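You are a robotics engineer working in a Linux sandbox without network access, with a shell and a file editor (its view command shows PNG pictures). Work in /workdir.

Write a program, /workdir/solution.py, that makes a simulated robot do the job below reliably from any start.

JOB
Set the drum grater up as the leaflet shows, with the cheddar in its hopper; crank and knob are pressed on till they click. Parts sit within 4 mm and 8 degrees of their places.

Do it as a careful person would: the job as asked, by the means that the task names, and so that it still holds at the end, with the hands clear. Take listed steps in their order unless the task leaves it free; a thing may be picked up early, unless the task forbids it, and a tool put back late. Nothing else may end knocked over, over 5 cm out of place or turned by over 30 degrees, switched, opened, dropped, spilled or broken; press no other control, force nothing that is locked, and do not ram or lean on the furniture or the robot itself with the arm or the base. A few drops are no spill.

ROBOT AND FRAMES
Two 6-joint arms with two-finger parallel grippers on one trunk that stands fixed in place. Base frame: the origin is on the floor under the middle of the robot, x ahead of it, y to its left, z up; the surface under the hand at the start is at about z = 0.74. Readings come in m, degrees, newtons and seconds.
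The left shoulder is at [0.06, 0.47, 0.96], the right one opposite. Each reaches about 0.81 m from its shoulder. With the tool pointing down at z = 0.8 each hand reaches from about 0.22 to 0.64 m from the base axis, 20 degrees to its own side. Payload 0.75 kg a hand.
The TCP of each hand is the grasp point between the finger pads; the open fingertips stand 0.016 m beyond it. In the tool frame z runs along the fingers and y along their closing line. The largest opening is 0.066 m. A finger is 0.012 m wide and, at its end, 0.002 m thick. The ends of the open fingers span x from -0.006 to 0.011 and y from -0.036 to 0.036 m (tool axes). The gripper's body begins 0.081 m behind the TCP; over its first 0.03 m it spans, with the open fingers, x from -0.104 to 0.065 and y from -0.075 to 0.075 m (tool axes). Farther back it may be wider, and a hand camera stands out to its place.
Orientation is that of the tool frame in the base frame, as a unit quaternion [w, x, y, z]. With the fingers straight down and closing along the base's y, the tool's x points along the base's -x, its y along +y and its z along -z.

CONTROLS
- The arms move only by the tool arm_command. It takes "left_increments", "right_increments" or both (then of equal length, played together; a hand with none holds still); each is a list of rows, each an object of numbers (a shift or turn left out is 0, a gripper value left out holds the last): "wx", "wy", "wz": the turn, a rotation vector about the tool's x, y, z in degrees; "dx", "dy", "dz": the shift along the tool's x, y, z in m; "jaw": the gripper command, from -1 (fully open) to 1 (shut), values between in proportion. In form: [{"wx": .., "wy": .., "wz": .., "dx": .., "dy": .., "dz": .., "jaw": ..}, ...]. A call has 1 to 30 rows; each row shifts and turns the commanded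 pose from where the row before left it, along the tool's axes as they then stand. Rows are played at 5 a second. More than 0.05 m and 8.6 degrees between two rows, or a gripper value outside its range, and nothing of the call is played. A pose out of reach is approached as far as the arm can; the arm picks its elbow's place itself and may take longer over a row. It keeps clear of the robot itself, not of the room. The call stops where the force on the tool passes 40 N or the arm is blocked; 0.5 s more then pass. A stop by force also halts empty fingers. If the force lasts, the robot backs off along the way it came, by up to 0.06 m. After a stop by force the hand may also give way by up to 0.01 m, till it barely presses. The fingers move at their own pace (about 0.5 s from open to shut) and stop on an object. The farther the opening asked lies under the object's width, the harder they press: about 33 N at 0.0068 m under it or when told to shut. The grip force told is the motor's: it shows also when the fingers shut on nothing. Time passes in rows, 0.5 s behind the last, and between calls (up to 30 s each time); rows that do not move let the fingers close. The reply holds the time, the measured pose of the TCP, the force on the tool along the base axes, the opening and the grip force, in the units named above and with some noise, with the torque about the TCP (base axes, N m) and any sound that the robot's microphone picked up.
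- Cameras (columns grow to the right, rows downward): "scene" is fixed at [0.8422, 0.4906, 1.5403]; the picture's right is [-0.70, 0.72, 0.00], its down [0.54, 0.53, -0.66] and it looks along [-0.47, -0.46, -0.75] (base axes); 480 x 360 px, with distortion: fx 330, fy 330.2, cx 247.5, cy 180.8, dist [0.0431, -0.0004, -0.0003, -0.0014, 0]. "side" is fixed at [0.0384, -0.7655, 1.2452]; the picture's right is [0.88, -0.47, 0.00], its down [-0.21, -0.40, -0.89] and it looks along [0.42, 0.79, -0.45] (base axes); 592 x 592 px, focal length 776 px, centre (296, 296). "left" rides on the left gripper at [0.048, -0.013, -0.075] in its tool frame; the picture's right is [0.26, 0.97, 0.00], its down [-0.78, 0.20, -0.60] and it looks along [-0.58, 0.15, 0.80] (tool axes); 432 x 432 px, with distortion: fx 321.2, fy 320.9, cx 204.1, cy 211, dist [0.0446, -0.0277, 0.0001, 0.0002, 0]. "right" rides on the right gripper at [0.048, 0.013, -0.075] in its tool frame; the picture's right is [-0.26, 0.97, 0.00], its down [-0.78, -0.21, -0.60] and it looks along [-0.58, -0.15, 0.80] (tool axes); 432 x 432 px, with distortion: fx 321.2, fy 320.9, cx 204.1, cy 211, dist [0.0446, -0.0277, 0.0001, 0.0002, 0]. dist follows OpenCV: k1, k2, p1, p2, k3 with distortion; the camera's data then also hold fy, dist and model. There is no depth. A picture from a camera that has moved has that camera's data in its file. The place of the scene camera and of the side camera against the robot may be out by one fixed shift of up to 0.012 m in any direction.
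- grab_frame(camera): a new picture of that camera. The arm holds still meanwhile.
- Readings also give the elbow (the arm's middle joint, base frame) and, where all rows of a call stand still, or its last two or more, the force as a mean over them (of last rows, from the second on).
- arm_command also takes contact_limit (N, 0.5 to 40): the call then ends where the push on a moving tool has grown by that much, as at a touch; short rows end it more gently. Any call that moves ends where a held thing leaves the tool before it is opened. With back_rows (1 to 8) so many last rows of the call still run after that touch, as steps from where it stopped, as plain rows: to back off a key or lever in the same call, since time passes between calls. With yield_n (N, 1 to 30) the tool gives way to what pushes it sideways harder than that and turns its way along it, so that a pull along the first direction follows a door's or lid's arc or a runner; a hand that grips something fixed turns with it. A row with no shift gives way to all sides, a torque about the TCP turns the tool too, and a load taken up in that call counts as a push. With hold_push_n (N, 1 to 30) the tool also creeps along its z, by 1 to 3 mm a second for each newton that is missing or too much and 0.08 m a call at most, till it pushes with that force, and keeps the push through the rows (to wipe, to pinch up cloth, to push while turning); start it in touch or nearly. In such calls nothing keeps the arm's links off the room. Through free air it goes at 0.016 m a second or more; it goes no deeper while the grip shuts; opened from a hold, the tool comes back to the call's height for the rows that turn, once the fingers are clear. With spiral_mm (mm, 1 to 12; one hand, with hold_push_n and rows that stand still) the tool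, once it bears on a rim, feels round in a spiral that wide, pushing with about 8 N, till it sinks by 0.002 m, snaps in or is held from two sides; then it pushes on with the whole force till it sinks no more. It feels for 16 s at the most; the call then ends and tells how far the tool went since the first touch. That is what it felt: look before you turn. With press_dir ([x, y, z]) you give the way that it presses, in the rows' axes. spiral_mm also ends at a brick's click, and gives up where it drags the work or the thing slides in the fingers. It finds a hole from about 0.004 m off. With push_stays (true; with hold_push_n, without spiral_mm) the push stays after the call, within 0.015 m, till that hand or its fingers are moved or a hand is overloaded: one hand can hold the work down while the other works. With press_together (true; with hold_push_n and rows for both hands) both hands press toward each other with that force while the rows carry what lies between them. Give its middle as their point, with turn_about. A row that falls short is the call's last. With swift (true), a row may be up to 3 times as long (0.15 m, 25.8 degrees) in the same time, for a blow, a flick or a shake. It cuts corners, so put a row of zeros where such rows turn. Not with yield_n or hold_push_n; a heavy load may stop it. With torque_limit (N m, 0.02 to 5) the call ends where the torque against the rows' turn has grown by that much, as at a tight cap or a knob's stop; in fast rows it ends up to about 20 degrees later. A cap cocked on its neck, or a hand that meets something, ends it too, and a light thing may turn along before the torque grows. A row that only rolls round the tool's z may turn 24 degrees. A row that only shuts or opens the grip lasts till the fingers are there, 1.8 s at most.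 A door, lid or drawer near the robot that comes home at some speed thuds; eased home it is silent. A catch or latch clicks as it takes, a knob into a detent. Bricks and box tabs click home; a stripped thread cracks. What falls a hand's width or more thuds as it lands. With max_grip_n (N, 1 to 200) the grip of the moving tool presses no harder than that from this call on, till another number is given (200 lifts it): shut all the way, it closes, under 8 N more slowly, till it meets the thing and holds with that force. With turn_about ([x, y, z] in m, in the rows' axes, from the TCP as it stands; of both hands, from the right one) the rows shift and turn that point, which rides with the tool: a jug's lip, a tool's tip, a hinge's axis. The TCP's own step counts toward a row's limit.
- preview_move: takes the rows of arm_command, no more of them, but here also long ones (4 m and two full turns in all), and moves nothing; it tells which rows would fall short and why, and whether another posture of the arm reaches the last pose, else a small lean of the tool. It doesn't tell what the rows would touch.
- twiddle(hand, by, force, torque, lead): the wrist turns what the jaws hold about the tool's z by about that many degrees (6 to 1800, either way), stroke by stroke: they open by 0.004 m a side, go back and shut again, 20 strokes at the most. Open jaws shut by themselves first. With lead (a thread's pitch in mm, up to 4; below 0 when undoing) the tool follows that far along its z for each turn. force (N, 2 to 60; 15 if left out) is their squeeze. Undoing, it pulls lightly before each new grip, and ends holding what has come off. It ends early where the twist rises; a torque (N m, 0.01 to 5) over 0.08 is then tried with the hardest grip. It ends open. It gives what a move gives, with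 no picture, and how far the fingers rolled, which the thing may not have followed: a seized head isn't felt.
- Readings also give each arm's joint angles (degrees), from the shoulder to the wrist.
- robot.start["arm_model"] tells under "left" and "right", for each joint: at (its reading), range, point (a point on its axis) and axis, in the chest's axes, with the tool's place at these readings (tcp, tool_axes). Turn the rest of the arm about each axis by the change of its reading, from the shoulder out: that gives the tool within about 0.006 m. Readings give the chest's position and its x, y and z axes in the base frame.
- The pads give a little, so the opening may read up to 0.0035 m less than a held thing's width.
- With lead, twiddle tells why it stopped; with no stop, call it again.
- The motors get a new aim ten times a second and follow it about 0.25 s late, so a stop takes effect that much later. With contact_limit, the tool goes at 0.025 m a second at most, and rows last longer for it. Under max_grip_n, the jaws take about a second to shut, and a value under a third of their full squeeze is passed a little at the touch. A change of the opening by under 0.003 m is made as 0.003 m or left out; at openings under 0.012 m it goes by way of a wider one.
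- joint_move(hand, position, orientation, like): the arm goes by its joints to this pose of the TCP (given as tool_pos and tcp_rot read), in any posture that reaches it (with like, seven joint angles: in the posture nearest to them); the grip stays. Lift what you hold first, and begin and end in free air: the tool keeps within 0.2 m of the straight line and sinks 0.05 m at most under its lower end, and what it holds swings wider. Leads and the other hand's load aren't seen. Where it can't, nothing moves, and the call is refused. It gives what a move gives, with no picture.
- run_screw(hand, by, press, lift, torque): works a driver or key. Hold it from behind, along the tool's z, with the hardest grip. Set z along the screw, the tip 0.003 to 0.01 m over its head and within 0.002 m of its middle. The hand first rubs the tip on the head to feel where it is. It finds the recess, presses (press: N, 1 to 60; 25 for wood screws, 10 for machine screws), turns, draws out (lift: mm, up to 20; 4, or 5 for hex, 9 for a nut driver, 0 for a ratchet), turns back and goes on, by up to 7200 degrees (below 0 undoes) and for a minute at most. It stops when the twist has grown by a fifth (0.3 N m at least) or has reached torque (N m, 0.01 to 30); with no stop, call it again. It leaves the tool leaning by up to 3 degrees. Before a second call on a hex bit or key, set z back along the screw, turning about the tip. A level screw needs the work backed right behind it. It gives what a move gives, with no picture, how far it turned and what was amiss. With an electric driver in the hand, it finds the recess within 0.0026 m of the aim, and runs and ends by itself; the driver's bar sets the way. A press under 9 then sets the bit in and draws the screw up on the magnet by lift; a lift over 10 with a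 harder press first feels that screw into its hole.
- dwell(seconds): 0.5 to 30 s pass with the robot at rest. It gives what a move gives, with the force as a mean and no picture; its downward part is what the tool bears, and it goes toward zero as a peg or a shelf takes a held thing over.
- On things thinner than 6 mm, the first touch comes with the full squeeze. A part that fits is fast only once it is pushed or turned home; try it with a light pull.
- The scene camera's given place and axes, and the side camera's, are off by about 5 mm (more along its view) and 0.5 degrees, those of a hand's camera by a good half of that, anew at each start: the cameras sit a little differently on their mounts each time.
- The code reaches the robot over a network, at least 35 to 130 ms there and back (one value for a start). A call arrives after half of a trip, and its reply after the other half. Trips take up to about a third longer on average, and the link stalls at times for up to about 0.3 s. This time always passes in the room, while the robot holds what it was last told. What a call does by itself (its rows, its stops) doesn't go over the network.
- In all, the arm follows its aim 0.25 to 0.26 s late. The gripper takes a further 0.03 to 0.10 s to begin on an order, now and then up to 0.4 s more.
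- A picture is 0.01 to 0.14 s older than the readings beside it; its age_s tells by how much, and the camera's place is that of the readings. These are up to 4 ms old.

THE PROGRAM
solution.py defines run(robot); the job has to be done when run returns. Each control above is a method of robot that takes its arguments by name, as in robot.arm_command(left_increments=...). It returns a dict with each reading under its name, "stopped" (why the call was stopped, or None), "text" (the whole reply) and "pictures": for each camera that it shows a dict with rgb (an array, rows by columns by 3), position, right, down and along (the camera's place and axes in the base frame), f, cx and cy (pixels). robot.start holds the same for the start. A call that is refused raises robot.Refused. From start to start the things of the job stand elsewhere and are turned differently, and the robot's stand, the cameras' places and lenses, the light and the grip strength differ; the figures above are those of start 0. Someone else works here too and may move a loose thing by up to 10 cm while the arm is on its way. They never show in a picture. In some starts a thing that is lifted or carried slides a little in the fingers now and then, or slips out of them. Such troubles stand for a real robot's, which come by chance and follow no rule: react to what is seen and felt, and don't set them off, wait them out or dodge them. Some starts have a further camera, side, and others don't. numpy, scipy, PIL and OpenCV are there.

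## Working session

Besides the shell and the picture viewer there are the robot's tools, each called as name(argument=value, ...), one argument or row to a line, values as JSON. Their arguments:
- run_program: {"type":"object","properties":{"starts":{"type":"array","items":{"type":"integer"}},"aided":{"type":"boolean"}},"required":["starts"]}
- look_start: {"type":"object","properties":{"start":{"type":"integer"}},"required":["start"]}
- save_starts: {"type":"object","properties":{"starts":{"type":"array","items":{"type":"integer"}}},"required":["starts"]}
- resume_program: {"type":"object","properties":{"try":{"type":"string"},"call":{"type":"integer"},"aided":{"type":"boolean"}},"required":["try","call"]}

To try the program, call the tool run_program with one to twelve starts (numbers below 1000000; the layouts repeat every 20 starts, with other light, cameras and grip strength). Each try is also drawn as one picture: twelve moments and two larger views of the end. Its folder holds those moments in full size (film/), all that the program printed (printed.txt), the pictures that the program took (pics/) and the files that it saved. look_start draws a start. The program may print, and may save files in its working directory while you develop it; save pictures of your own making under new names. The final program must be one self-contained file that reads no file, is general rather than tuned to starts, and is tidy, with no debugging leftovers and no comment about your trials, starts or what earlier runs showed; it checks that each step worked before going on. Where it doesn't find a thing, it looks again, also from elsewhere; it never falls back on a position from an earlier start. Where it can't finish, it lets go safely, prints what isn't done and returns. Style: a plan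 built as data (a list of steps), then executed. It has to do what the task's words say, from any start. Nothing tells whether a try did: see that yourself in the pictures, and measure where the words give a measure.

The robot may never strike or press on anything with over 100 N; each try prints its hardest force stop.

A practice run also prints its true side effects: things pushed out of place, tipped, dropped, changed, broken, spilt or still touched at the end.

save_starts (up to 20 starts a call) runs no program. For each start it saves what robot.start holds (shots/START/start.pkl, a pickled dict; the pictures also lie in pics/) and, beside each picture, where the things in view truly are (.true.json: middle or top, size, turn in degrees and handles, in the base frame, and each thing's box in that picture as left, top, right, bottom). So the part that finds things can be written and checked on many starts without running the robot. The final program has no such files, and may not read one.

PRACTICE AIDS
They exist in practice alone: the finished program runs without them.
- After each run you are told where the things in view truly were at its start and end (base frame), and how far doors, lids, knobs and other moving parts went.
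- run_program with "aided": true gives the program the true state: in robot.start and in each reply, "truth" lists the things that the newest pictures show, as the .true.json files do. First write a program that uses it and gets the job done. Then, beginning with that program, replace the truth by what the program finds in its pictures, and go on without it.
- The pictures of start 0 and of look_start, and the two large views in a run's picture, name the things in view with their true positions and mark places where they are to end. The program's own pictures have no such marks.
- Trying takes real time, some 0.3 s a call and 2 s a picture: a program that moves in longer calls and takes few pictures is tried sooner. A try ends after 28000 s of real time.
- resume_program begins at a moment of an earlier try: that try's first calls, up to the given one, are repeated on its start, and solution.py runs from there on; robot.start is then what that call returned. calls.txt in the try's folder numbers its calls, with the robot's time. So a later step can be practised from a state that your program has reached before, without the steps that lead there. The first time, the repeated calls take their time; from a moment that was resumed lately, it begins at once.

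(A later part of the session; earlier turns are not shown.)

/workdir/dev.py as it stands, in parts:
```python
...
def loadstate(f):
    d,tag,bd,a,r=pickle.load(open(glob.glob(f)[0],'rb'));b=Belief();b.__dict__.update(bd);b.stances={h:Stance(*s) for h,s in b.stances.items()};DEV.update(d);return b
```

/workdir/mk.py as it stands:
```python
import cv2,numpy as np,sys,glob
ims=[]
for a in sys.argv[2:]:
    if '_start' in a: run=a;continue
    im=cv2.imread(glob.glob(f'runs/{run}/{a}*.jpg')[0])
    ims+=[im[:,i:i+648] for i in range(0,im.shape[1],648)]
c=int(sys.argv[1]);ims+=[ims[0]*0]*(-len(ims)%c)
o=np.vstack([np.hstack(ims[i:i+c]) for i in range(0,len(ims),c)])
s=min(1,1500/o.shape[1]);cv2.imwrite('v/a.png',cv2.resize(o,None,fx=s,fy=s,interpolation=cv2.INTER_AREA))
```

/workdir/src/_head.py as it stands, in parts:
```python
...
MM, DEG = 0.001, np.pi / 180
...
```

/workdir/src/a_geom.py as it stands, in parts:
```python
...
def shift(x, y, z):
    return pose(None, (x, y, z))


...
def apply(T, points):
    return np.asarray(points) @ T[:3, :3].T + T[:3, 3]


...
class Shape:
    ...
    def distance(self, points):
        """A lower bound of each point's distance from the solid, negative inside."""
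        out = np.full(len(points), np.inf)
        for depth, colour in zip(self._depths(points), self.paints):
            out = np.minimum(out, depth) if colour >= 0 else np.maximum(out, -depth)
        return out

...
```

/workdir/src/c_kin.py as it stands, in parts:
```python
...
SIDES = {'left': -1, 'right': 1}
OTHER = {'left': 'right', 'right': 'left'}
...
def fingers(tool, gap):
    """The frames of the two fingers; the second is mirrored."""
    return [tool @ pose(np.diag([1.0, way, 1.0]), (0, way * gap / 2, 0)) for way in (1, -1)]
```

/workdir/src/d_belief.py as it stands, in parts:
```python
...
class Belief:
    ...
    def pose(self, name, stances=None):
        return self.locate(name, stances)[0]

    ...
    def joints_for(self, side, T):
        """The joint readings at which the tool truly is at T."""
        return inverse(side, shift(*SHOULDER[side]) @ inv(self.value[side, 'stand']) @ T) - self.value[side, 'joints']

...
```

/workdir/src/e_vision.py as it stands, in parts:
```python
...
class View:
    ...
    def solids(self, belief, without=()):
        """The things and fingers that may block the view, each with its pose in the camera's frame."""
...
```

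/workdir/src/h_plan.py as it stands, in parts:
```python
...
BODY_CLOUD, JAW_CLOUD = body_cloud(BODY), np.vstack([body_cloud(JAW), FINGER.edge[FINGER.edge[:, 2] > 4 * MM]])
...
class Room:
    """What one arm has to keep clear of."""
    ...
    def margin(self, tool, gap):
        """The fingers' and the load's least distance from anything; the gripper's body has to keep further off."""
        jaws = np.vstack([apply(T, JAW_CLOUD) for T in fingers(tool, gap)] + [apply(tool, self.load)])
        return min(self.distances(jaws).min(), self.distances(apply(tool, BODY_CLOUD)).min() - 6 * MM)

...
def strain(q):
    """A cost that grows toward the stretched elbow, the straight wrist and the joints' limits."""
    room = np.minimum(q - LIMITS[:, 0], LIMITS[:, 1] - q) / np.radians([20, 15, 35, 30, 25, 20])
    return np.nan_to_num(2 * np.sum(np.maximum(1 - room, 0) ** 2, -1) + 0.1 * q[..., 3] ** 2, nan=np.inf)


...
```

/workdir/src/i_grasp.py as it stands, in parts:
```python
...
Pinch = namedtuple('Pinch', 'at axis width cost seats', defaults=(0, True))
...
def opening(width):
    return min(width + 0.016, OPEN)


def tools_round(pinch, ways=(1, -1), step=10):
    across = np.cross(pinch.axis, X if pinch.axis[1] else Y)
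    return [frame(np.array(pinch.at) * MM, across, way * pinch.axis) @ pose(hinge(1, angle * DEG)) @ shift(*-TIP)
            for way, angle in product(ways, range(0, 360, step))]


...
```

```bash
cd /workdir && cat runs/025_start13/log.txt | sed -n '/== state knob/,$p' | grep -v -e bearings -e steer -e choose | cut -c1-170 | head -40; echo; cat runs/025_start19/log.txt | sed -n '/== state knob/,$p' | grep -v -e bearings -e steer -e choose | cut -c1-170 | head -50; cat t21.py
```

```text
== state knob call 364 t 741.2 cpu 109 wall 739
doubt crank
  track crank 0.75/103 rival 0.75 [0.71 0.69] [ 2.74  0.81 -0.15 -0.9  -5.3  -0.23] [0.18 0.18]
 examine 368 crank True crank[-0.4  0.2  1. ] tilt 90.1/90
FIT crank 0.4 0.5
  track knob 0.83/42 rival 0.85 [0.68 0.76] [-0.    0.19  0.17  0.42 -0.   -0.01] [0.46 1.14]
 examine 373 knob True knob[-0.3 -0.3 -0.4] tilt 89.4/90
plan knob [(0), (1)] right [(2.18), (1.61)] tool [ 0.    0.49 -0.87] [-0.16  0.52 -0.84] 0.024
  track knob 0.84/28 rival 0.91 [0.8  0.86] [ 0.01  0.02 -0.02  0.14 -0.    0.02] [2.15 1.26]
 observe 375 ['right'] lost [] crank[-0.3  0.1  0.7] tilt 90.2/90 knob[-0.3 -0.3 -0.5] tilt 89.6/90
 gripped knob 0.0224 0.024 32.5
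  track knob 0.92/23 rival 0.91 [0.8  0.97] [-0.24  0.45 -0.41 -0.06  0.01  0.3 ] [0.15 0.38]
 observe 380 ['right'] lost [] crank[-0.3  0.1  0.7] tilt 90.2/90 knob[-0.2 -0.1 -0.8] tilt 89.6/90
plan knob [(0), (1)] right [(0.0), (1.68)] tool [ 0.    0.49 -0.87] [-0.16  0.52 -0.84] 0.0224
== state knob call 380 t 782.9 cpu 115 wall 777
  track knob 0.84/38 rival 0.80 [0.58 0.75] [ 0.37 -0.02  0.79 -0.46  0.03 -0.1 ] [0.11 0.55]
 observe 384 ['left', 'right'] lost [] crank[0.2 0.1 0.8] tilt 89.9/90 knob[ 0.2 -0.5 -0.5] tilt 89.9/91
  track knob 0.84/38 rival 0.82 [0.63 0.63] [ 0.21 -0.09  0.37 -0.03 -0.    0.02] [0.15 0.41]
 observe 387 ['left', 'right'] lost [] crank[ 0.  -0.2  0.8] tilt 89.9/90 knob[-0.7 -0.5 -0.2] tilt 89.5/90
   advance knob 0.002 [ 0.56 -1.07 -2.86 -0.01  0.15  0.18] [-11.1 -10.2   4.3]
   given way [ 0.3   1.1  -0.16  0.24 -0.64  0.28]
   advance knob 0.002 [ 0.99 -0.92 -3.4   0.41 -0.06 -0.09] [-12.7 -11.5   3.5]
   given way [ 0.13  0.81 -0.19  0.16 -1.49  0.16]
  track knob 0.75/46 rival 0.72 [0.74 0.74] [-0.46 -0.85  0.37  1.09 -0.12 -0.63] [0.21 1.49]
 observe 401 ['left', 'right'] lost [] crank[ 0.5 -0.1  0.7] tilt 90.1/90 knob[-0.3 -0.5 -0.2] tilt 91.4/91
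KNOB [ 0.57  0.22  1.66  0.74  1.27 -0.34]
== state knob call 401 t 812.9 cpu 120 wall 814
TROUBLE 401 there is no way to get at the crank
== state knob call 402 t 815.3 cpu 121 wall 816
TROUBLE 402 there is no way to get at the crank
== state knob call 403 t 816.9 cpu 121 wall 817
TROUBLE 403 there is no way to get at the crank
== state knob call 404 t 818.5 cpu 121 wall 818
TROUBLE 404 there is no way to get at the crank
== state knob call 405 t 820.1 cpu 122 wall 819
TROUBLE 405 there is no way to get at the crank
== state knob call 406 t 821.7 cpu 122 wall 820
TROUBLE 406 there is no way to get at the crank
== state end call 407 t 823.2 cpu 122 wall 822
SCORE base -94.0 bowl -0,0,0 | post -1,-0,0 y0 | barrel -1,-1,0 y0 | drum -2,-1,-1 | crank -2,-0,-1 | knob -1,2,-1 | hopper 197,27,-144 y40 | cheddar 274,-65,-136 y-3 | p

== state knob call 294 t 615.4 cpu 101 wall 687
  track knob 0.74/42 rival 0.74 [0.52 0.67] [ 0.06  0.02 -0.04 -0.03 -0.01 -0.33] [0.28 1.07]
 examine 298 knob True knob[-0.2 -0.6 -0.3] tilt 89.7/90
plan knob [(0), (1)] right [(1.67), (1.56)] tool [-0.06  0.33 -0.94] [ 0.04  0.32 -0.95] 0.024
  track knob 0.80/31 rival 0.89 [0.67 0.8 ] [ 0.03  0.03 -0.08 -0.1  -0.   -0.  ] [2.67 0.41]
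 observe 300 ['right'] lost [] crank[-0.3  0.3  0.9] tilt 89.1/90 knob[ 0.2  1.  -2.4] tilt 89.4/90
 gripped knob 0.0223 0.024 33.1
  track knob 0.84/36 rival 0.84 [0.4  0.39] [ 0.52 -0.6   2.15 -0.42 -0.03 -0.22] [0.27 0.06]
 observe 305 ['right'] lost [] crank[-0.4  0.4  0.9] tilt 89.1/90 knob[-0.4 -0.4 -0.1] tilt 89.0/90
plan knob [(0), (1)] right [(0.0), (1.62)] tool [-0.05  0.33 -0.94] [ 0.04  0.33 -0.94] 0.0223
== state knob call 305 t 639.9 cpu 105 wall 707
  track knob 0.81/50 rival 0.81 [0.42 0.44] [ 0.16 -0.2   0.56  0.41 -0.04 -0.27] [0.06 0.59]
 observe 310 ['left', 'right'] lost [] crank[-0.2  0.4  0.7] tilt 89.8/90 knob[ 0.4  0.3 -0.3] tilt 89.8/90
  track knob 0.81/49 rival 0.80 [0.41 0.4 ] [-0.   -0.08  0.13  0.09 -0.01  0.07] [0.03 0.29]
 observe 313 ['left', 'right'] lost [] crank[-0.6  0.3  0.7] tilt 89.9/90 knob[0.1 0.1 0.4] tilt 89.8/90
   advance knob 0.002 [ 0.27  0.88 -1.78  0.01  0.26  0.27] [ -8.9 -11.4   2.1]
   given way [-0.26 -0.09  0.04  0.11  0.48  0.29]
   advance knob 0.002 [ 0.6   0.78 -1.12  0.11  0.23  0.23] [ -8.5 -12.1   1.8]
   given way [-0.18  0.09 -0.31  0.35  0.37 -0.08]
  track knob 0.75/49 rival 0.74 [0.56 0.59] [ 1.   -0.36 -0.12  2.57 -0.37  0.53] [0.02 0.68]
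 observe 324 ['left', 'right'] lost [] crank[-0.5  0.7  0.7] tilt 90.0/90 knob[-0.2 -0.4 -0.2] tilt 92.6/93
KNOB [ 0.14 -0.02  2.44 -0.3   2.52  0.2 ]
== state knob call 324 t 666.9 cpu 110 wall 741
handiest crank ((1.2212379019405124), 'right') [ 0.92 -0.09 -0.37]
 observe 327 ['right'] lost [] 
  !! 330 None heard: snap
VISE {'crank', 'knob'} 0.0421 0.04543871349793222 33.2
 observe 334 ['left', 'right'] lost [] 
== state hopper call 334 t 696.5 cpu 113 wall 765
  track hopper 0.50/285 rival 0.51 [0.56 0.6 ] [ 0.06  0.03  0.12  0.24 -0.19  0.2 ] [0.93 0.44]
 examine 338 hopper True hopper[-0.  -0.2 -0.2] tilt 89.8/90
TROUBLE 338 there is no way to handle the hopper
== state hopper call 339 t 712.3 cpu 116 wall 780
  track hopper 0.52/284 rival 0.52 [0.56 0.63] [0.08 0.03 0.06 0.05 0.01 0.06] [0.77 0.22]
 examine 343 hopper True hopper[ 0.  -0.1 -0.1] tilt 89.9/90
TROUBLE 343 there is no way to handle the hopper
== state hopper call 344 t 723.2 cpu 118 wall 790
  track hopper 0.50/285 rival 0.50 [0.56 0.6 ] [-0.02  0.04  0.03 -0.    0.03  0.04] [0.46 0.46]
 examine 348 hopper True hopper[ 0.  -0.1 -0.1] tilt 89.9/90
TROUBLE 348 there is no way to handle the hopper
== state hopper call 349 t 732.6 cpu 119 wall 798
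  track hopper 0.51/283 rival 0.51 [0.59 0.6 ] [0.02 0.02 0.01 0.02 0.01 0.02] [0.35 0.21]
 examine 353 hopper True hopper[ 0. -0. -0.] tilt 89.9/90
TROUBLE 353 there is no way to handle the hopper
== state hopper call 354 t 743.7 cpu 121 wall 807
  track hopper 0.51/285 rival 0.51 [0.58 0.6 ] [ 0.02 -0.01  0.    0.01 -0.01  0.02] [0.63 0.39]
 examine 358 hopper True hopper[ 0. -0. -0.] tilt 89.9/90
TROUBLE 358 there is no way to handle the hopper
== state hopper call 359 t 753.2 cpu 122 wall 814
  track hopper 0.51/283 rival 0.51 [0.62 0.63] [0.02 0.01 0.01 0.02 0.01 0.02] [0.26 0.31]
from dev import *
b=loadstate('runs/021*/state_286.pk');width=b.value['knob'][2,3]+.033
for side in SIDES:
  room=Room(b,side,('crank','knob',OTHER[side]))
  for tool in tools_round(Pinch((31,0,width/2/MM),Z,width/MM)):
    Ts=np.array([b.pose('crank')@tool@shift(0,0,-k) for k in (0,.02,.045)]);c=strain(b.joints_for(side,Ts)).max()
    if c<9 and Ts[0,2,2]<0.1:
        print(side,Ts[0,:3,2],Ts[0,:3,0],round(c,2),np.array([room.margin(T,opening(width)) for T in Ts])*1000,'body',round(room.distances(apply(Ts[0],BODY_CLOUD)).min()*1000),np.degrees(b.joints_for(side,Ts[0])))
```

```bash
cd /workdir && cat > t21.py <<'E'
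from dev import *
for f in sys.argv[1:]:
 b=loadstate(f);width=b.value['knob'][2,3]+.033;print(f,b.pose('base')[:3,3],width)
 for side in SIDES:
  room=Room(b,side,('crank','knob',OTHER[side]))
  def worst(P):
      d={n:s.distance(apply(t,P)).min() for n,(s,t,c) in room.solids.items()};d['table']=P[:,2].min()-.74;n=min(d,key=d.get);return f'{n}:{d[n]*1000:.1f}'
  for tool in tools_round(Pinch((31,0,width/2/MM),Z,width/MM),step=4):
    Ts=np.array([b.pose('crank')@tool@shift(0,0,-k) for k in (0,.02,.045)]);c=strain(b.joints_for(side,Ts)).max()
    m=np.array([room.margin(T,opening(width)) for T in Ts])*1000
    if c<9 and m.min()>-7:
        print(side,Ts[0,:3,2],Ts[0,2,0].round(1),round(c,2),m.round(1),'body',worst(apply(Ts[0],BODY_CLOUD)),worst(apply(Ts[2],BODY_CLOUD)),'jaw',worst(np.vstack([apply(T,JAW_CLOUD) for T in fingers(Ts[0],opening(width))])),np.degrees(b.joints_for(side,Ts[0])).round())
E
python3 t21.py runs/025_start13/state_401.pk runs/025_start19/state_324.pk; python3 mk.py 2 025_start19 327 338
```

```text
runs/025_start13/state_401.pk [0.4  0.07 0.74] 0.04466074549487957
left [ 0.04 -0.   -1.  ] 0.0 2.69 [-6.3 -1.8 -2.3] body barrel:-0.3 barrel:21.9 jaw drum:-1.5 [  58.   63.   33.   -4.   84. -126.]
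left [ 0.62 -0.05 -0.78] 0.6 0.07 [-6.8 -1.2 -0.3] body barrel:-0.8 barrel:19.3 jaw drum:-1.4 [ 69.  49.  70. -47.  53. -90.]
left [ 0.67 -0.06 -0.74] 0.7 0.09 [-4.  -1.3  3.5] body barrel:2.0 barrel:24.7 jaw barrel:-1.3 [ 70.  49.  72. -53.  52. -84.]
left [ 0.72 -0.06 -0.69] 0.7 0.11 [-3.4  2.2  6.5] body barrel:2.6 barrel:26.0 jaw barrel:-1.3 [ 71.  49.  74. -59.  52. -78.]
left [ 0.77 -0.07 -0.64] 0.8 0.13 [-2.1  5.3  6.5] body barrel:3.9 stand:26.5 jaw barrel:-1.1 [ 72.  50.  75. -66.  53. -72.]
left [ 0.81 -0.07 -0.58] 0.8 0.15 [-1.   5.7  6.5] body barrel:6.4 stand:12.5 jaw barrel:-1.0 [ 73.  51.  76. -71.  54. -66.]
left [ 0.85 -0.07 -0.52] 0.9 0.19 [ 0.2  5.8 -6.9] body barrel:8.7 stand:-0.9 jaw barrel:0.2 [ 74.  52.  77. -77.  56. -62.]
left [ 0.94 -0.08 -0.33] -0.9 0.44 [1.2 6.8 0.9] body right board:18.3 stand:6.9 jaw barrel:1.2 [ 75.  56.  77. -90.  63. 130.]
left [ 0.91 -0.08 -0.4 ] -0.9 0.31 [1.2 7.  9.7] body drum:20.0 stand:26.5 jaw barrel:1.2 [ 75.  54.  77. -86.  61. 126.]
left [ 0.88 -0.08 -0.46] -0.9 0.23 [1.2 6.2 8.7] body barrel:19.9 barrel:33.7 jaw barrel:1.2 [ 74.  53.  77. -81.  58. 122.]
left [ 0.85 -0.07 -0.52] -0.9 0.18 [1.2 5.7 7.1] body barrel:16.8 barrel:33.7 jaw barrel:1.2 [ 73.  52.  76. -76.  56. 117.]
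left [ 0.81 -0.07 -0.58] -0.8 0.15 [-1.3  4.7  6.5] body barrel:14.1 drum:32.8 jaw barrel:-1.3 [ 72.  51.  75. -71.  54. 112.]
left [ 0.77 -0.07 -0.64] -0.8 0.13 [-1.3  1.2  6.5] body barrel:11.3 drum:32.7 jaw barrel:-1.3 [ 71.  50.  74. -65.  53. 107.]
left [ 0.72 -0.06 -0.69] -0.7 0.11 [-1.3 -1.4  5. ] body barrel:8.8 barrel:31.2 jaw drum:-1.3 [ 70.  49.  73. -59.  52. 101.]
left [ 0.67 -0.06 -0.74] -0.7 0.08 [-1.4 -1.4  1.5] body barrel:7.9 barrel:28.9 jaw drum:-1.4 [ 69.  49.  71. -53.  52.  95.]
left [ 0.62 -0.05 -0.78] -0.6 0.07 [-1.5 -1.4 -1.3] body barrel:4.6 barrel:27.1 jaw drum:-1.5 [ 68.  49.  69. -46.  53.  89.]
left [ 0.56 -0.05 -0.82] -0.6 0.05 [-6.5 -2.6 -1.3] body barrel:-0.5 barrel:25.3 jaw barrel:-1.9 [ 67.  49.  67. -40.  54.  83.]
left [ 0.5  -0.04 -0.86] -0.5 0.04 [-5.7 -2.7 -1.3] body barrel:0.3 barrel:24.0 jaw drum:-1.5 [ 66.  50.  64. -34.  56.  78.]
left [ 0.44 -0.04 -0.9 ] -0.4 0.02 [-5.8 -2.1 -1.4] body barrel:0.2 barrel:23.1 jaw drum:-1.4 [ 65.  51.  61. -29.  58.  73.]
left [ 0.38 -0.03 -0.92] -0.4 0.03 [-5.9 -1.5 -2.2] body barrel:0.1 barrel:22.3 jaw barrel:-1.7 [ 63.  52.  58. -23.  61.  68.]
left [ 0.32 -0.03 -0.95] -0.3 0.12 [-6.8 -1.5 -1.3] body barrel:-0.8 barrel:22.0 jaw barrel:-1.9 [ 62.  53.  54. -19.  65.  64.]
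left [ 0.25 -0.02 -0.97] -0.2 0.35 [-6.  -2.7 -2.1] body barrel:-0.0 barrel:22.2 jaw barrel:-2.6 [ 61.  55.  49. -14.  69.  60.]
left [ 0.11 -0.01 -0.99] -0.1 1.71 [-6.1 -2.7 -2.4] body barrel:-0.1 barrel:21.8 jaw barrel:-1.9 [59. 61. 37. -7. 80. 55.]
right [-0.3   0.03 -0.95] -0.3 2.65 [-6.  -1.4 -1.5] body barrel:0.0 barrel:22.5 jaw drum:-1.5 [  48.   60.   41.   14.   90. -124.]
right [-0.1   0.01 -1.  ] -0.1 0.13 [-7.  -1.5 -1.8] body barrel:-1.0 barrel:21.8 jaw barrel:-2.7 [  52.   52.   55.    5.   76. -121.]
right [-0.03  0.   -1.  ] -0.0 0.03 [-6.2 -1.5 -2.3] body barrel:-0.2 barrel:19.6 jaw drum:-1.5 [  53.   49.   59.    2.   72. -119.]
right [ 0.04 -0.   -1.  ] 0.0 0.0 [-6.3 -1.8 -2.3] body barrel:-0.3 barrel:21.9 jaw drum:-1.5 [  54.   48.   63.   -2.   68. -116.]
right [ 0.62 -0.05 -0.78] 0.6 0.07 [-6.8 -1.2 -0.3] body barrel:-0.8 barrel:19.3 jaw drum:-1.4 [ 67.  43.  83. -48.  52. -74.]
right [ 0.67 -0.06 -0.74] 0.7 0.09 [-4.  -1.3  3.5] body barrel:2.0 barrel:24.7 jaw barrel:-1.3 [ 68.  43.  84. -54.  53. -69.]
right [ 0.72 -0.06 -0.69] 0.7 0.11 [-3.4  2.2  6.5] body barrel:2.6 barrel:26.0 jaw barrel:-1.3 [ 69.  44.  85. -59.  54. -64.]
right [ 0.77 -0.07 -0.64] 0.8 0.13 [-2.1  5.3  6.5] body barrel:3.9 stand:26.5 jaw barrel:-1.1 [ 70.  45.  85. -64.  56. -59.]
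right [ 0.81 -0.07 -0.58] 0.8 0.14 [-1.   5.7  6.5] body barrel:6.4 stand:12.5 jaw barrel:-1.0 [ 71.  47.  86. -69.  58. -54.]
right [ 0.85 -0.07 -0.52] 0.9 0.16 [ 0.2  5.8 -6.9] body barrel:8.7 stand:-0.9 jaw barrel:0.2 [ 72.  48.  86. -73.  60. -50.]
right [ 0.94 -0.08 -0.33] -0.9 0.23 [1.2 6.8 0.9] body right board:18.3 stand:6.9 jaw barrel:1.2 [ 74.  52.  85. -84.  68. 139.]
right [ 0.91 -0.08 -0.4 ] -0.9 0.2 [1.2 7.  9.7] body drum:20.0 stand:26.5 jaw barrel:1.2 [ 74.  50.  86. -81.  65. 136.]
right [ 0.88 -0.08 -0.46] -0.9 0.18 [1.2 6.2 8.7] body barrel:19.9 barrel:33.7 jaw barrel:1.2 [ 73.  49.  86. -77.  63. 132.]
right [ 0.85 -0.07 -0.52] -0.9 0.16 [1.2 5.7 7.1] body barrel:16.8 barrel:33.7 jaw barrel:1.2 [ 72.  47.  86. -73.  60. 129.]
right [ 0.81 -0.07 -0.58] -0.8 0.14 [-1.3  4.7  6.5] body barrel:14.1 drum:32.8 jaw barrel:-1.3 [ 71.  46.  86. -69.  58. 125.]
right [ 0.77 -0.07 -0.64] -0.8 0.12 [-1.3  1.2  6.5] body barrel:11.3 drum:32.7 jaw barrel:-1.3 [ 70.  45.  85. -64.  56. 120.]
right [ 0.72 -0.06 -0.69] -0.7 0.11 [-1.3 -1.4  5. ] body barrel:8.8 barrel:31.2 jaw drum:-1.3 [ 69.  44.  84. -59.  54. 115.]
right [ 0.67 -0.06 -0.74] -0.7 0.09 [-1.4 -1.4  1.5] body barrel:7.9 barrel:28.9 jaw drum:-1.4 [ 68.  43.  83. -53.  53. 110.]
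right [ 0.62 -0.05 -0.78] -0.6 0.07 [-1.5 -1.4 -1.3] body barrel:4.6 barrel:27.1 jaw drum:-1.5 [ 66.  43.  82. -48.  52. 105.]
right [ 0.56 -0.05 -0.82] -0.6 0.05 [-6.5 -2.6 -1.3] body barrel:-0.5 barrel:25.3 jaw barrel:-1.9 [ 65.  42.  81. -42.  52.  99.]
right [ 0.5  -0.04 -0.86] -0.5 0.04 [-5.7 -2.7 -1.3] body barrel:0.3 barrel:24.0 jaw drum:-1.5 [ 64.  42.  79. -36.  53.  93.]
right [ 0.44 -0.04 -0.9 ] -0.4 0.03 [-5.8 -2.1 -1.4] body barrel:0.2 barrel:23.1 jaw drum:-1.4 [ 62.  42.  77. -30.  53.  88.]
right [ 0.38 -0.03 -0.92] -0.4 0.02 [-5.9 -1.5 -2.2] body barrel:0.1 barrel:22.3 jaw barrel:-1.7 [ 61.  43.  75. -25.  55.  83.]
right [ 0.32 -0.03 -0.95] -0.3 0.01 [-6.8 -1.5 -1.3] body barrel:-0.8 barrel:22.0 jaw barrel:-1.9 [ 59.  44.  73. -20.  57.  78.]
right [ 0.25 -0.02 -0.97] -0.2 0.01 [-6.  -2.7 -2.1] body barrel:-0.0 barrel:22.2 jaw barrel:-2.6 [ 58.  44.  70. -15.  59.  74.]
right [ 0.11 -0.01 -0.99] -0.1 0.0 [-6.1 -2.7 -2.4] body barrel:-0.1 barrel:21.8 jaw barrel:-1.9 [55. 47. 64. -6. 65. 66.]
right [-0.03  0.   -1.  ] 0.0 0.06 [-6.3 -2.  -2. ] body barrel:-0.3 barrel:20.6 jaw barrel:-2.5 [53. 50. 58.  2. 73. 61.]
runs/025_start19/state_324.pk [0.38 0.06 0.74] 0.04543871349793222
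left [ 0.13 -0.01 -0.99] 0.1 1.65 [-7.  -1.5 -2.4] body barrel:-1.0 barrel:21.2 jaw barrel:-2.0 [  61.   61.   38.   -6.   80. -124.]
left [ 0.63 -0.06 -0.77] 0.6 0.06 [-4.4 -1.3  3.3] body barrel:1.6 barrel:22.6 jaw drum:-1.5 [ 70.  51.  68. -46.  55. -90.]
left [ 0.68 -0.07 -0.73] 0.7 0.08 [-4.1  2.   6.2] body barrel:1.9 barrel:24.2 jaw drum:-1.5 [ 71.  51.  69. -52.  55. -84.]
left [ 0.73 -0.07 -0.68] 0.7 0.1 [-1.9  5.2  6.2] body barrel:4.1 stand:25.0 jaw barrel:-1.3 [ 72.  51.  71. -58.  55. -78.]
left [ 0.78 -0.08 -0.62] 0.8 0.13 [-1.3  6.   4.5] body barrel:6.6 stand:10.5 jaw barrel:-1.3 [ 73.  52.  72. -64.  56. -73.]
left [ 0.92 -0.09 -0.38] -0.9 0.44 [2.5 7.3 9. ] body barrel:20.5 stand:15.0 jaw barrel:2.5 [ 76.  56.  74. -83.  63. 124.]
left [ 0.89 -0.09 -0.45] -0.9 0.31 [1.6 7.2 9.7] body drum:18.9 stand:32.6 jaw barrel:1.6 [ 75.  55.  74. -79.  61. 120.]
left [ 0.86 -0.09 -0.51] -0.9 0.22 [1.6 6.8 8.5] body drum:18.9 barrel:33.6 jaw barrel:1.6 [ 75.  53.  73. -74.  59. 116.]
left [ 0.82 -0.08 -0.57] -0.8 0.16 [1.6 6.2 7. ] body barrel:16.9 barrel:33.5 jaw barrel:1.6 [ 74.  52.  73. -69.  57. 111.]
left [ 0.78 -0.08 -0.62] -0.8 0.12 [-1.3  4.2  6.3] body barrel:14.0 drum:32.1 jaw barrel:-1.3 [ 73.  52.  72. -63.  56. 106.]
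left [ 0.73 -0.07 -0.68] -0.7 0.1 [-1.3  0.8  6.2] body barrel:11.4 drum:31.4 jaw drum:-1.3 [ 72.  51.  70. -57.  55. 101.]
left [ 0.68 -0.07 -0.73] -0.7 0.08 [-1.4 -1.3  5. ] body barrel:8.9 barrel:31.0 jaw drum:-1.4 [ 71.  51.  69. -51.  55.  95.]
left [ 0.63 -0.06 -0.77] -0.6 0.06 [-1.4 -1.5  1.2] body barrel:7.3 barrel:28.9 jaw barrel:-1.4 [ 70.  51.  67. -45.  55.  89.]
left [ 0.58 -0.06 -0.82] -0.6 0.05 [-4.3 -1.3 -1.4] body barrel:1.7 barrel:27.0 jaw barrel:-1.8 [ 69.  51.  64. -39.  56.  84.]
left [ 0.52 -0.05 -0.85] -0.5 0.03 [-6.4 -2.7 -1.4] body barrel:-0.4 barrel:25.5 jaw barrel:-1.5 [ 67.  51.  62. -33.  58.  78.]
left [ 0.46 -0.05 -0.89] -0.5 0.04 [-6.5 -1.5 -2.4] body barrel:-0.5 barrel:24.1 jaw drum:-1.4 [ 66.  52.  59. -28.  60.  73.]
right [-0.48  0.05 -0.88] -0.5 3.8 [-7.  -2.2 -1.4] body barrel:-1.0 barrel:25.1 jaw drum:-1.5 [  46.   61.   42.   20.   95. -129.]
right [-0.41  0.04 -0.91] -0.4 1.5 [-6.8 -2.7 -1.5] body barrel:-0.8 barrel:24.0 jaw drum:-1.3 [  48.   57.   47.   17.   90. -129.]
right [-0.01  0.   -1.  ] -0.0 0.0 [-6.6 -2.2 -2.2] body barrel:-0.6 barrel:19.5 jaw barrel:-2.2 [  55.   44.   69.   -1.   66. -119.]
right [ 0.13 -0.01 -0.99] 0.1 0.0 [-7.  -1.5 -2.4] body barrel:-1.0 barrel:21.2 jaw barrel:-2.0 [  58.   42.   75.  -10.   60. -112.]
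right [ 0.63 -0.06 -0.77] 0.6 0.09 [-4.4 -1.3  3.3] body barrel:1.6 barrel:22.6 jaw drum:-1.5 [ 70.  40.  88. -53.  52. -71.]
right [ 0.68 -0.07 -0.73] 0.7 0.1 [-4.1  2.   6.2] body barrel:1.9 barrel:24.2 jaw drum:-1.5 [ 71.  41.  89. -58.  53. -66.]
right [ 0.73 -0.07 -0.68] 0.7 0.12 [-1.9  5.2  6.2] body barrel:4.1 stand:25.0 jaw barrel:-1.3 [ 72.  42.  90. -63.  54. -61.]
right [ 0.78 -0.08 -0.62] 0.8 0.14 [-1.3  6.   4.5] body barrel:6.6 stand:10.5 jaw barrel:-1.3 [ 73.  43.  90. -68.  56. -56.]
right [ 0.92 -0.09 -0.38] -0.9 0.21 [2.5 7.3 9. ] body barrel:20.5 stand:15.0 jaw barrel:2.5 [ 76.  49.  90. -83.  67. 137.]
right [ 0.89 -0.09 -0.45] -0.9 0.19 [1.6 7.2 9.7] body drum:18.9 stand:32.6 jaw barrel:1.6 [ 76.  47.  90. -80.  64. 134.]
right [ 0.86 -0.09 -0.51] -0.9 0.18 [1.6 6.8 8.5] body drum:18.9 barrel:33.6 jaw barrel:1.6 [ 75.  46.  91. -76.  61. 131.]
right [ 0.82 -0.08 -0.57] -0.8 0.16 [1.6 6.2 7. ] body barrel:16.9 barrel:33.5 jaw barrel:1.6 [ 74.  44.  90. -72.  59. 127.]
right [ 0.78 -0.08 -0.62] -0.8 0.14 [-1.3  4.2  6.3] body barrel:14.0 drum:32.1 jaw barrel:-1.3 [ 73.  43.  90. -68.  56. 123.]
right [ 0.73 -0.07 -0.68] -0.7 0.12 [-1.3  0.8  6.2] body barrel:11.4 drum:31.4 jaw drum:-1.3 [ 72.  42.  90. -63.  54. 118.]
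right [ 0.68 -0.07 -0.73] -0.7 0.1 [-1.4 -1.3  5. ] body barrel:8.9 barrel:31.0 jaw drum:-1.4 [ 70.  41.  89. -58.  53. 113.]
right [ 0.63 -0.06 -0.77] -0.6 0.08 [-1.4 -1.5  1.2] body barrel:7.3 barrel:28.9 jaw barrel:-1.4 [ 69.  40.  88. -53.  52. 108.]
right [ 0.58 -0.06 -0.82] -0.6 0.07 [-4.3 -1.3 -1.4] body barrel:1.7 barrel:27.0 jaw barrel:-1.8 [ 68.  40.  87. -47.  51. 102.]
right [ 0.52 -0.05 -0.85] -0.5 0.05 [-6.4 -2.7 -1.4] body barrel:-0.4 barrel:25.5 jaw barrel:-1.5 [ 66.  39.  85. -41.  51.  96.]
right [ 0.46 -0.05 -0.89] -0.5 0.04 [-6.5 -1.5 -2.4] body barrel:-0.5 barrel:24.1 jaw drum:-1.4 [ 65.  39.  84. -35.  51.  91.]
right [ 0.06 -0.01 -1.  ] -0.1 0.0 [-6.3 -1.3 -2.4] body barrel:-0.3 barrel:20.7 jaw barrel:-1.7 [56. 44. 71. -5. 64. 63.]
right [-0.01  0.   -1.  ] 0.0 0.0 [-6.7 -1.4 -2.3] body barrel:-0.7 barrel:20.1 jaw drum:-1.5 [54. 45. 68. -1. 67. 60.]
right [-0.08  0.01 -1.  ] 0.1 0.0 [-6.4 -2.4 -2.5] body barrel:-0.4 barrel:21.4 jaw barrel:-2.7 [53. 47. 65.  2. 70. 58.]
right [-0.15  0.02 -0.99] 0.1 0.01 [-6.5 -1.5 -2.3] body barrel:-0.5 barrel:21.0 jaw barrel:-2.4 [52. 49. 62.  5. 74. 55.]
right [-0.22  0.02 -0.98] 0.2 0.09 [-6.6 -1.5 -1.5] body barrel:-0.6 barrel:21.2 jaw barrel:-2.6 [50. 51. 58.  8. 78. 54.]
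```

View /workdir/v/a.png

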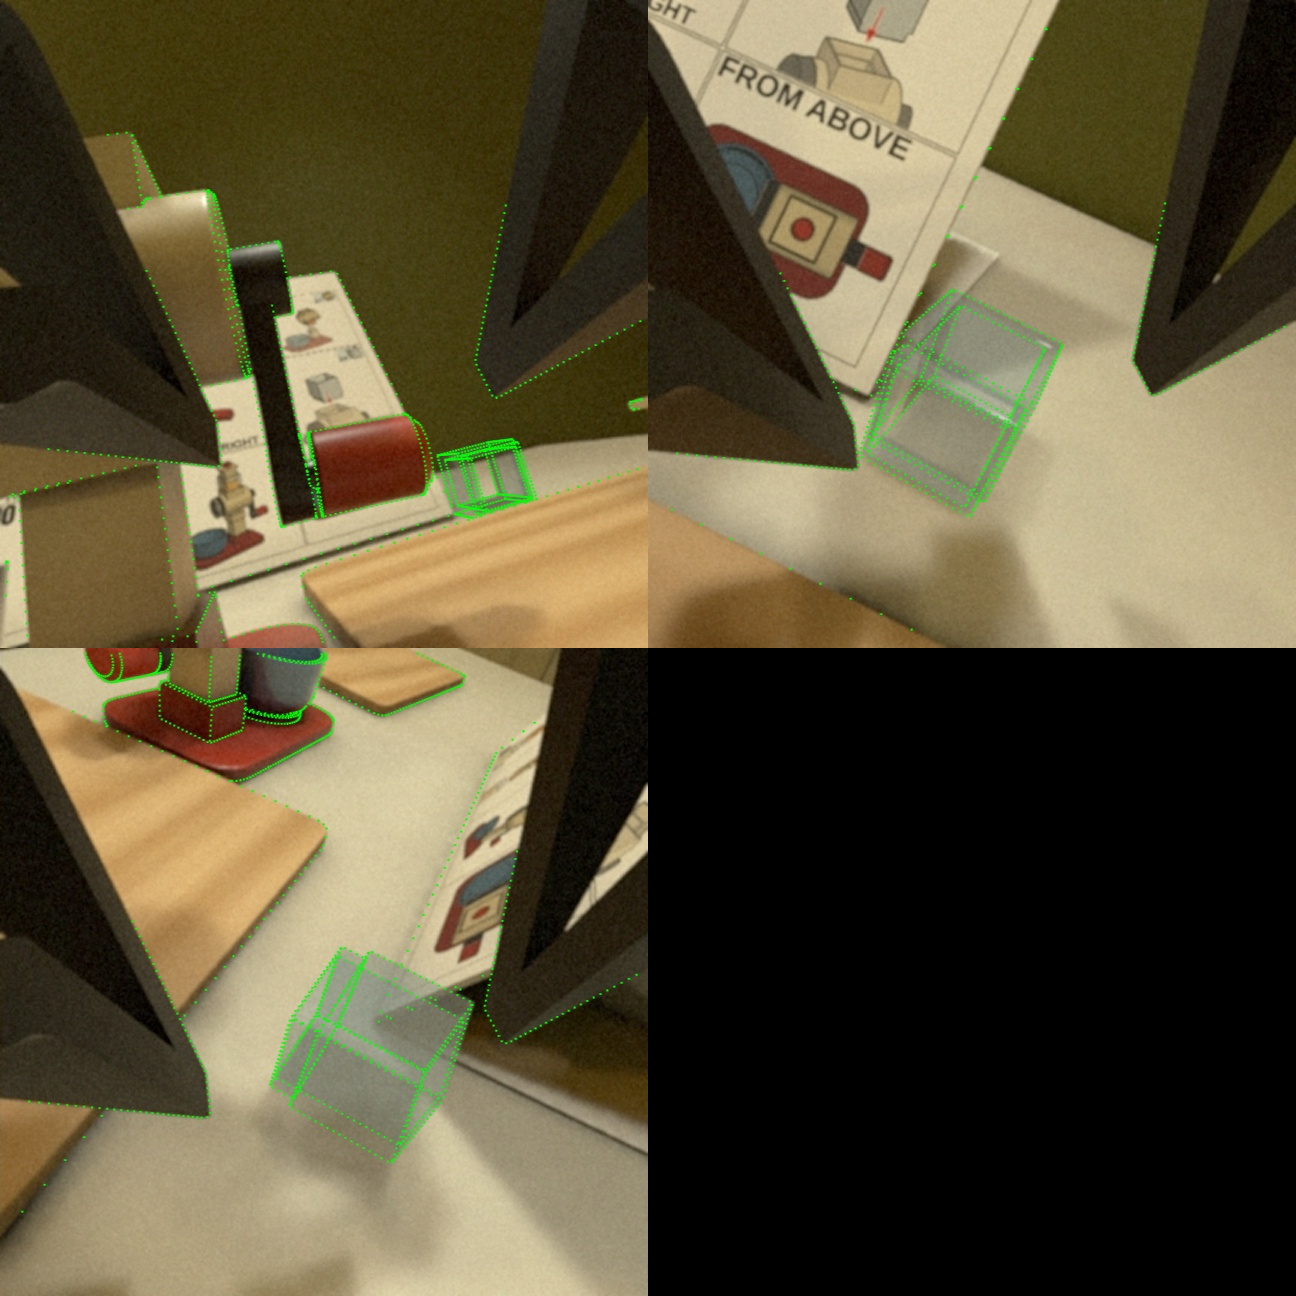

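```bash
cd /workdir && for r in 025_start5 025_start7 025_start2 025_start13 025_start19 024_start0 024_start3; do echo $r; grep -e "advance drum" -e "shaft" -e "FIT drum" runs/$r/log.txt | cut -c1-120 | head -11; done; cat src/d_belief.py
```

```text
025_start5
  choose shaft [0.48 0.62 0.71 0.71 0.68 0.63 0.53 0.33 0.39]
 shaft 164 ((0.3), 0)
   advance drum 0.002 [ 1.68  1.97  1.76 -0.14  0.38  0.05] [-12.3  11.3   6.7]
   advance drum 0.002 [1.13 0.53 0.25 0.2  0.2  0.25] [-12.   12.7   5. ]
   advance drum 0.002 [ 7.59  2.12 -6.43  0.29  0.82  0.49] [-14.   23.1   8.8]
   advance drum 0.002 [-0.6   1.38  2.57  0.08  0.12 -0.21] [-11.3   7.5   2.8]
   advance drum 0.002 [-0.62  0.83  1.13  0.01  0.11  0.1 ] [-11.5   9.3   4.3]
   advance drum 0.002 [ 0.36  0.83  2.79 -0.01  0.21  0.18] [-12.4   8.9   3.6]
   advance drum 0.002 [-0.36  0.19  1.7  -0.04 -0.1   0.06] [-11.6  10.3   3.5]
  choose shaft [0.53 0.56 0.59 0.57 0.52 0.62 0.56 0.52 0.43]
 shaft 217 ((11.9), 1)
025_start7
  choose shaft [0.41 0.55 0.58 0.69 0.76 0.71 0.57 0.44 0.35]
 shaft 270 ((0.9), 0)
   advance drum 0.002 [-0.55 -0.73  1.6  -0.03 -0.11  0.17] [-8.6  4.9  2.8]
   advance drum 0.002 [-1.31  0.01  1.78 -0.18  0.1   0.36] [-9.8  5.8  4. ]
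   advance drum 0.002 [-0.87 -0.14  2.07 -0.02 -0.04  0.17] [-9.3  6.7  4.4]
   advance drum 0.002 [-0.88 -0.39  2.06 -0.11 -0.07  0.18] [-8.4  7.9  4.5]
  choose shaft [0.37 0.37 0.44 0.43 0.4  0.47 0.48 0.42 0.41]
 shaft 299 ((21.4), 1)
FIT drum 1.7 21.3
  choose shaft [0.4  0.44 0.41 0.5  0.49 0.46 0.42 0.38 0.43]
 shaft 306 ((16.9), 1)
025_start2
  choose shaft [0.41 0.49 0.58 0.67 0.71 0.65 0.56 0.47 0.42]
 shaft 175 ((0.8), 0)
   advance drum 0.002 [-1.74 -1.69  1.46 -0.09 -0.08  0.25] [-10.3   8.7   3.2]
   advance drum 0.002 [-1.93 -0.18  2.03 -0.1   0.18  0.61] [-8.7  7.9  3.5]
   advance drum 0.002 [-0.63 -0.18  2.97 -0.12  0.07  0.31] [-10.2   8.1   3.2]
   advance drum 0.002 [-1.17 -0.08  1.56 -0.15  0.25  0.56] [-9.6  8.4  4.3]
  choose shaft [0.49 0.39 0.55 0.71 0.63 0.61 0.59 0.47 0.48]
 shaft 204 ((-6.4), 1)
FIT drum 1.4 6.4
025_start13
  choose shaft [0.44 0.34 0.37 0.47 0.63 0.74 0.74 0.74 0.64]
 shaft 226 ((-0.2), 0)
   advance drum 0.002 [-2.41 -1.3   0.56  0.01 -0.1   0.13] [-10.3   8.5   4.2]
   advance drum 0.002 [-2.19 -0.27 -1.24 -0.21  0.11  0.1 ] [-12.4  11.1   4.1]
   advance drum 0.002 [-7.7  -1.72 -9.14 -0.44 -0.57  0.53] [-12.   23.5   9.5]
   advance drum 0.002 [-0.08 -0.86  2.05  0.19 -0.07  0.13] [-11.2   8.3   2.7]
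   advance drum 0.002 [-0.77 -0.76  2.13  0.06  0.03  0.15] [-11.    7.6   2.2]
   advance drum 0.002 [-1.41 -0.34  3.    0.09 -0.04 -0.02] [-11.5   8.7   2.4]
   advance drum 0.002 [-0.07 -0.52  1.84  0.15 -0.19 -0.24] [-11.7   9.7   2.9]
  choose shaft [0.52 0.45 0.51 0.71 0.66 0.51 0.54 0.53 0.5 ]
 shaft 271 ((-5.9), 1)
025_start19
  choose shaft [0.43 0.51 0.62 0.7  0.7  0.64 0.5  0.42 0.38]
 shaft 143 ((1.7), 0)
   advance drum 0.002 [-0.32  0.07  0.    0.15 -0.15 -0.15] [-9.2  7.8  4.4]
   advance drum 0.002 [-0.63  1.04 -0.09 -0.14 -0.11 -0.13] [-9.8 10.6  3.8]
   advance drum 0.002 [-5.41 -1.2  -7.67 -0.28 -0.62  0.24] [-14.8  24.3   9.9]
   advance drum 0.002 [-0.15  1.6   1.54 -0.14 -0.24  0.02] [-11.1   6.9   1.5]
   advance drum 0.002 [-1.49  1.56  3.   -0.14 -0.41 -0.02] [-11.7   8.8   2.2]
   advance drum 0.002 [-6.39 -0.62 -6.85 -0.28 -0.55  0.67] [-13.5  22.9   9.7]
   advance drum 0.002 [-0.71 -0.79  0.75  0.12 -0.24 -0.03] [-7.6  7.   3.8]
   advance drum 0.002 [ 0.18 -0.06  1.45 -0.1  -0.36  0.08] [-11.5   8.2   2.8]
   advance drum 0.002 [ 0.1   0.28  1.62  0.05 -0.21  0.09] [-9.9  8.8  3.1]
024_start0
   advance drum 0.002 [-0.03 -0.78  1.77  0.04  0.32  0.32] [-8.1  8.7  2.4]
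   advance drum 0.002 [ 0.36 -0.8   3.   -0.03 -0.02  0.11] [-9.2 12.2  5.5]
FIT drum 0.4 0.2
024_start3
   advance drum 0.002 [ 1.01  1.45  1.1  -0.05  0.21  0.18] [-11.5  12.1   4.8]
   advance drum 0.002 [-0.61  0.88  1.78 -0.06  0.05  0.28] [-11.    9.9   3. ]
FIT drum 1.0 0.3
# ---------------------------------------------------------------- what is known

Stance = namedtuple('Stance', 'q gap play')


class Belief:
    """A Kalman filter over a tree of poses.

    A thing hangs on the room (parent None), on a hand or on another thing. Each arm brings the
    errors of its stand, its joints and its camera mount, and some play that is new in every posture.
    """

    def __init__(self):
        self.names, self.parent, self.value, self.cov = [], {}, {}, np.zeros((0, 0))
        self.stances, self.table, self.cradle = {}, np.array([[0.14, -0.9], [0.95, 0.9]]), np.zeros(2)
        for side in SIDES:
            self.add((side, 'stand'), shift(*SHOULDER[side]), spread(4, 0.3))
            self.add((side, 'joints'), np.zeros(6), np.radians([0.5, 0.6, 0.8, 2, 2, 2]))
            self.add((side, 'mount'), MOUNT[side], spread((1.6, 1.6, 3.8), 0.25))

    def __contains__(self, name):
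        return name in self.value

    @property
    def things(self):
        return [name for name in self.names if name in SHAPES]

    def over_table(self, points, margin=0.0):
        return np.all((points[..., :2] > self.table[0] + margin) & (points[..., :2] < self.table[1] - margin), -1)

    def span(self, name):
        first = 6 * self.names.index(name)
        return slice(first, first + 6)

    def add(self, name, value, sigma, parent=None):
        self.drop(name)
        self.names.append(name)
        self.parent[name], self.value[name] = parent, value
        self.cov = np.pad(self.cov, (0, 6))
        self.cov[-6:, -6:] = np.diag(sigma ** 2)

    def drop(self, name):
        if name in self:
            self.cov = np.delete(np.delete(self.cov, self.span(name), 0), self.span(name), 1)
            self.names.remove(name)
            del self.value[name], self.parent[name]

    def locate(self, name, stances=None):
        """The true pose of a thing, tool or camera, and how it twists with the filter's state."""
        stances = stances or self.stances
        if name is None:
            return np.eye(4), np.zeros((6, len(self.cov)))
        if name in SIDES:
            q, _, play = stances[name]
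            q = q + self.value[name, 'joints']
            stand, A = self.locate((name, 'stand'), stances)
            stand = stand @ shift(*-SHOULDER[name])
            T = stand @ forward(name, q) @ self.value.get(play, np.eye(4))
            A[:, self.span((name, 'joints'))] = adjoint(stand) @ jacobian(name, q, np.zeros(3))
            if play in self:
                A[:, self.span(play)] = adjoint(T)
            return T, A
        T, A = self.locate(name[0] if name[1] == 'mount' else self.parent[name], stances)
        T = T @ self.value[name]
        A[:, self.span(name)] = adjoint(T)
        return T, A

    def pose(self, name, stances=None):
        return self.locate(name, stances)[0]

    def tool_at(self, side, q):
        """Where the tool truly is at these joint readings."""
        return self.value[side, 'stand'] @ shift(*-SHOULDER[side]) @ forward(side, q + self.value[side, 'joints'])

    def joints_for(self, side, T):
        """The joint readings at which the tool truly is at T."""
        return inverse(side, shift(*SHOULDER[side]) @ inv(self.value[side, 'stand']) @ T) - self.value[side, 'joints']

    def lineage(self, name):
        """A thing and all that it rides on."""
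        return [name] + (self.lineage(self.parent[name]) if self.parent.get(name) else [])

    def carrier(self, name):
        """The hand that a thing rides with, or None."""
        return next((side for side in SIDES if side in self.lineage(name)), None)

    def load(self, side):
        """The thing that a hand holds, or None."""
        return next((name for name in self.things if self.parent[name] == side), None)

    def relabel(self, name, twin):
        """Turns a part's frame by one of its symmetries."""
        change = np.eye(len(self.cov))
        change[self.span(name), self.span(name)] = adjoint(inv(twin))
        self.value[name], self.cov = self.value[name] @ twin, change @ self.cov @ change.T

    def hang(self, name, parent):
        """Hangs a thing on another parent where it is, with all that is known of it."""
        (T, A), (U, B) = self.locate(name), self.locate(parent)
        change = np.eye(len(self.cov))
        change[self.span(name)] = adjoint(inv(T)) @ (A - B)
        self.cov = change @ self.cov @ change.T
        self.parent[name], self.value[name] = parent, inv(U) @ T

    def loosen(self, name, sigma, where=None):
        """The thing may have moved by sigma along and about the axes of a frame (its own middle by default)."""
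        A = adjoint(shift(*SHAPES[name].middle) if where is None else inv(self.pose(name)) @ where)
        self.cov[self.span(name), self.span(name)] += A @ np.diag(sigma ** 2) @ A.T

    def tie(self, name, goal, where, sigma, against=None):
        """The thing is known to lie at the goal, to within sigma along and about the axes of a frame."""
        (T, A), (_, B) = self.locate(name), self.locate(against)
        rows = adjoint(inv(where)) @ (A - B) / sigma[:, None]
        miss = delta(inv(where) @ goal @ inv(T) @ where, np.eye(4)) / sigma
        self.sharpen(rows.T @ rows)
        self.correct(self.cov @ rows.T @ miss)

    def doubt(self, name, against, where, stances=None):
        """The covariance of one pose against another, in the axes of a frame."""
        A = adjoint(inv(where)) @ (self.locate(name, stances)[1] - self.locate(against, stances)[1])
        return A @ self.cov @ A.T

    def sharpen(self, information):
        cov = np.linalg.solve(np.eye(len(self.cov)) + self.cov @ information, self.cov)
        self.cov = (cov + cov.T) / 2

    def correct(self, step):
        for name, d in zip(self.names, step.reshape(-1, 6)):
            value = self.value[name]
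            self.value[name] = value + d if value.ndim == 1 else value @ nudged(np.eye(4), d)

    def copy(self):
        twin = Belief()
        twin.names, twin.parent, twin.value = list(self.names), dict(self.parent), dict(self.value)
        twin.cov, twin.stances, twin.table = self.cov.copy(), dict(self.stances), self.table
        return twin
```

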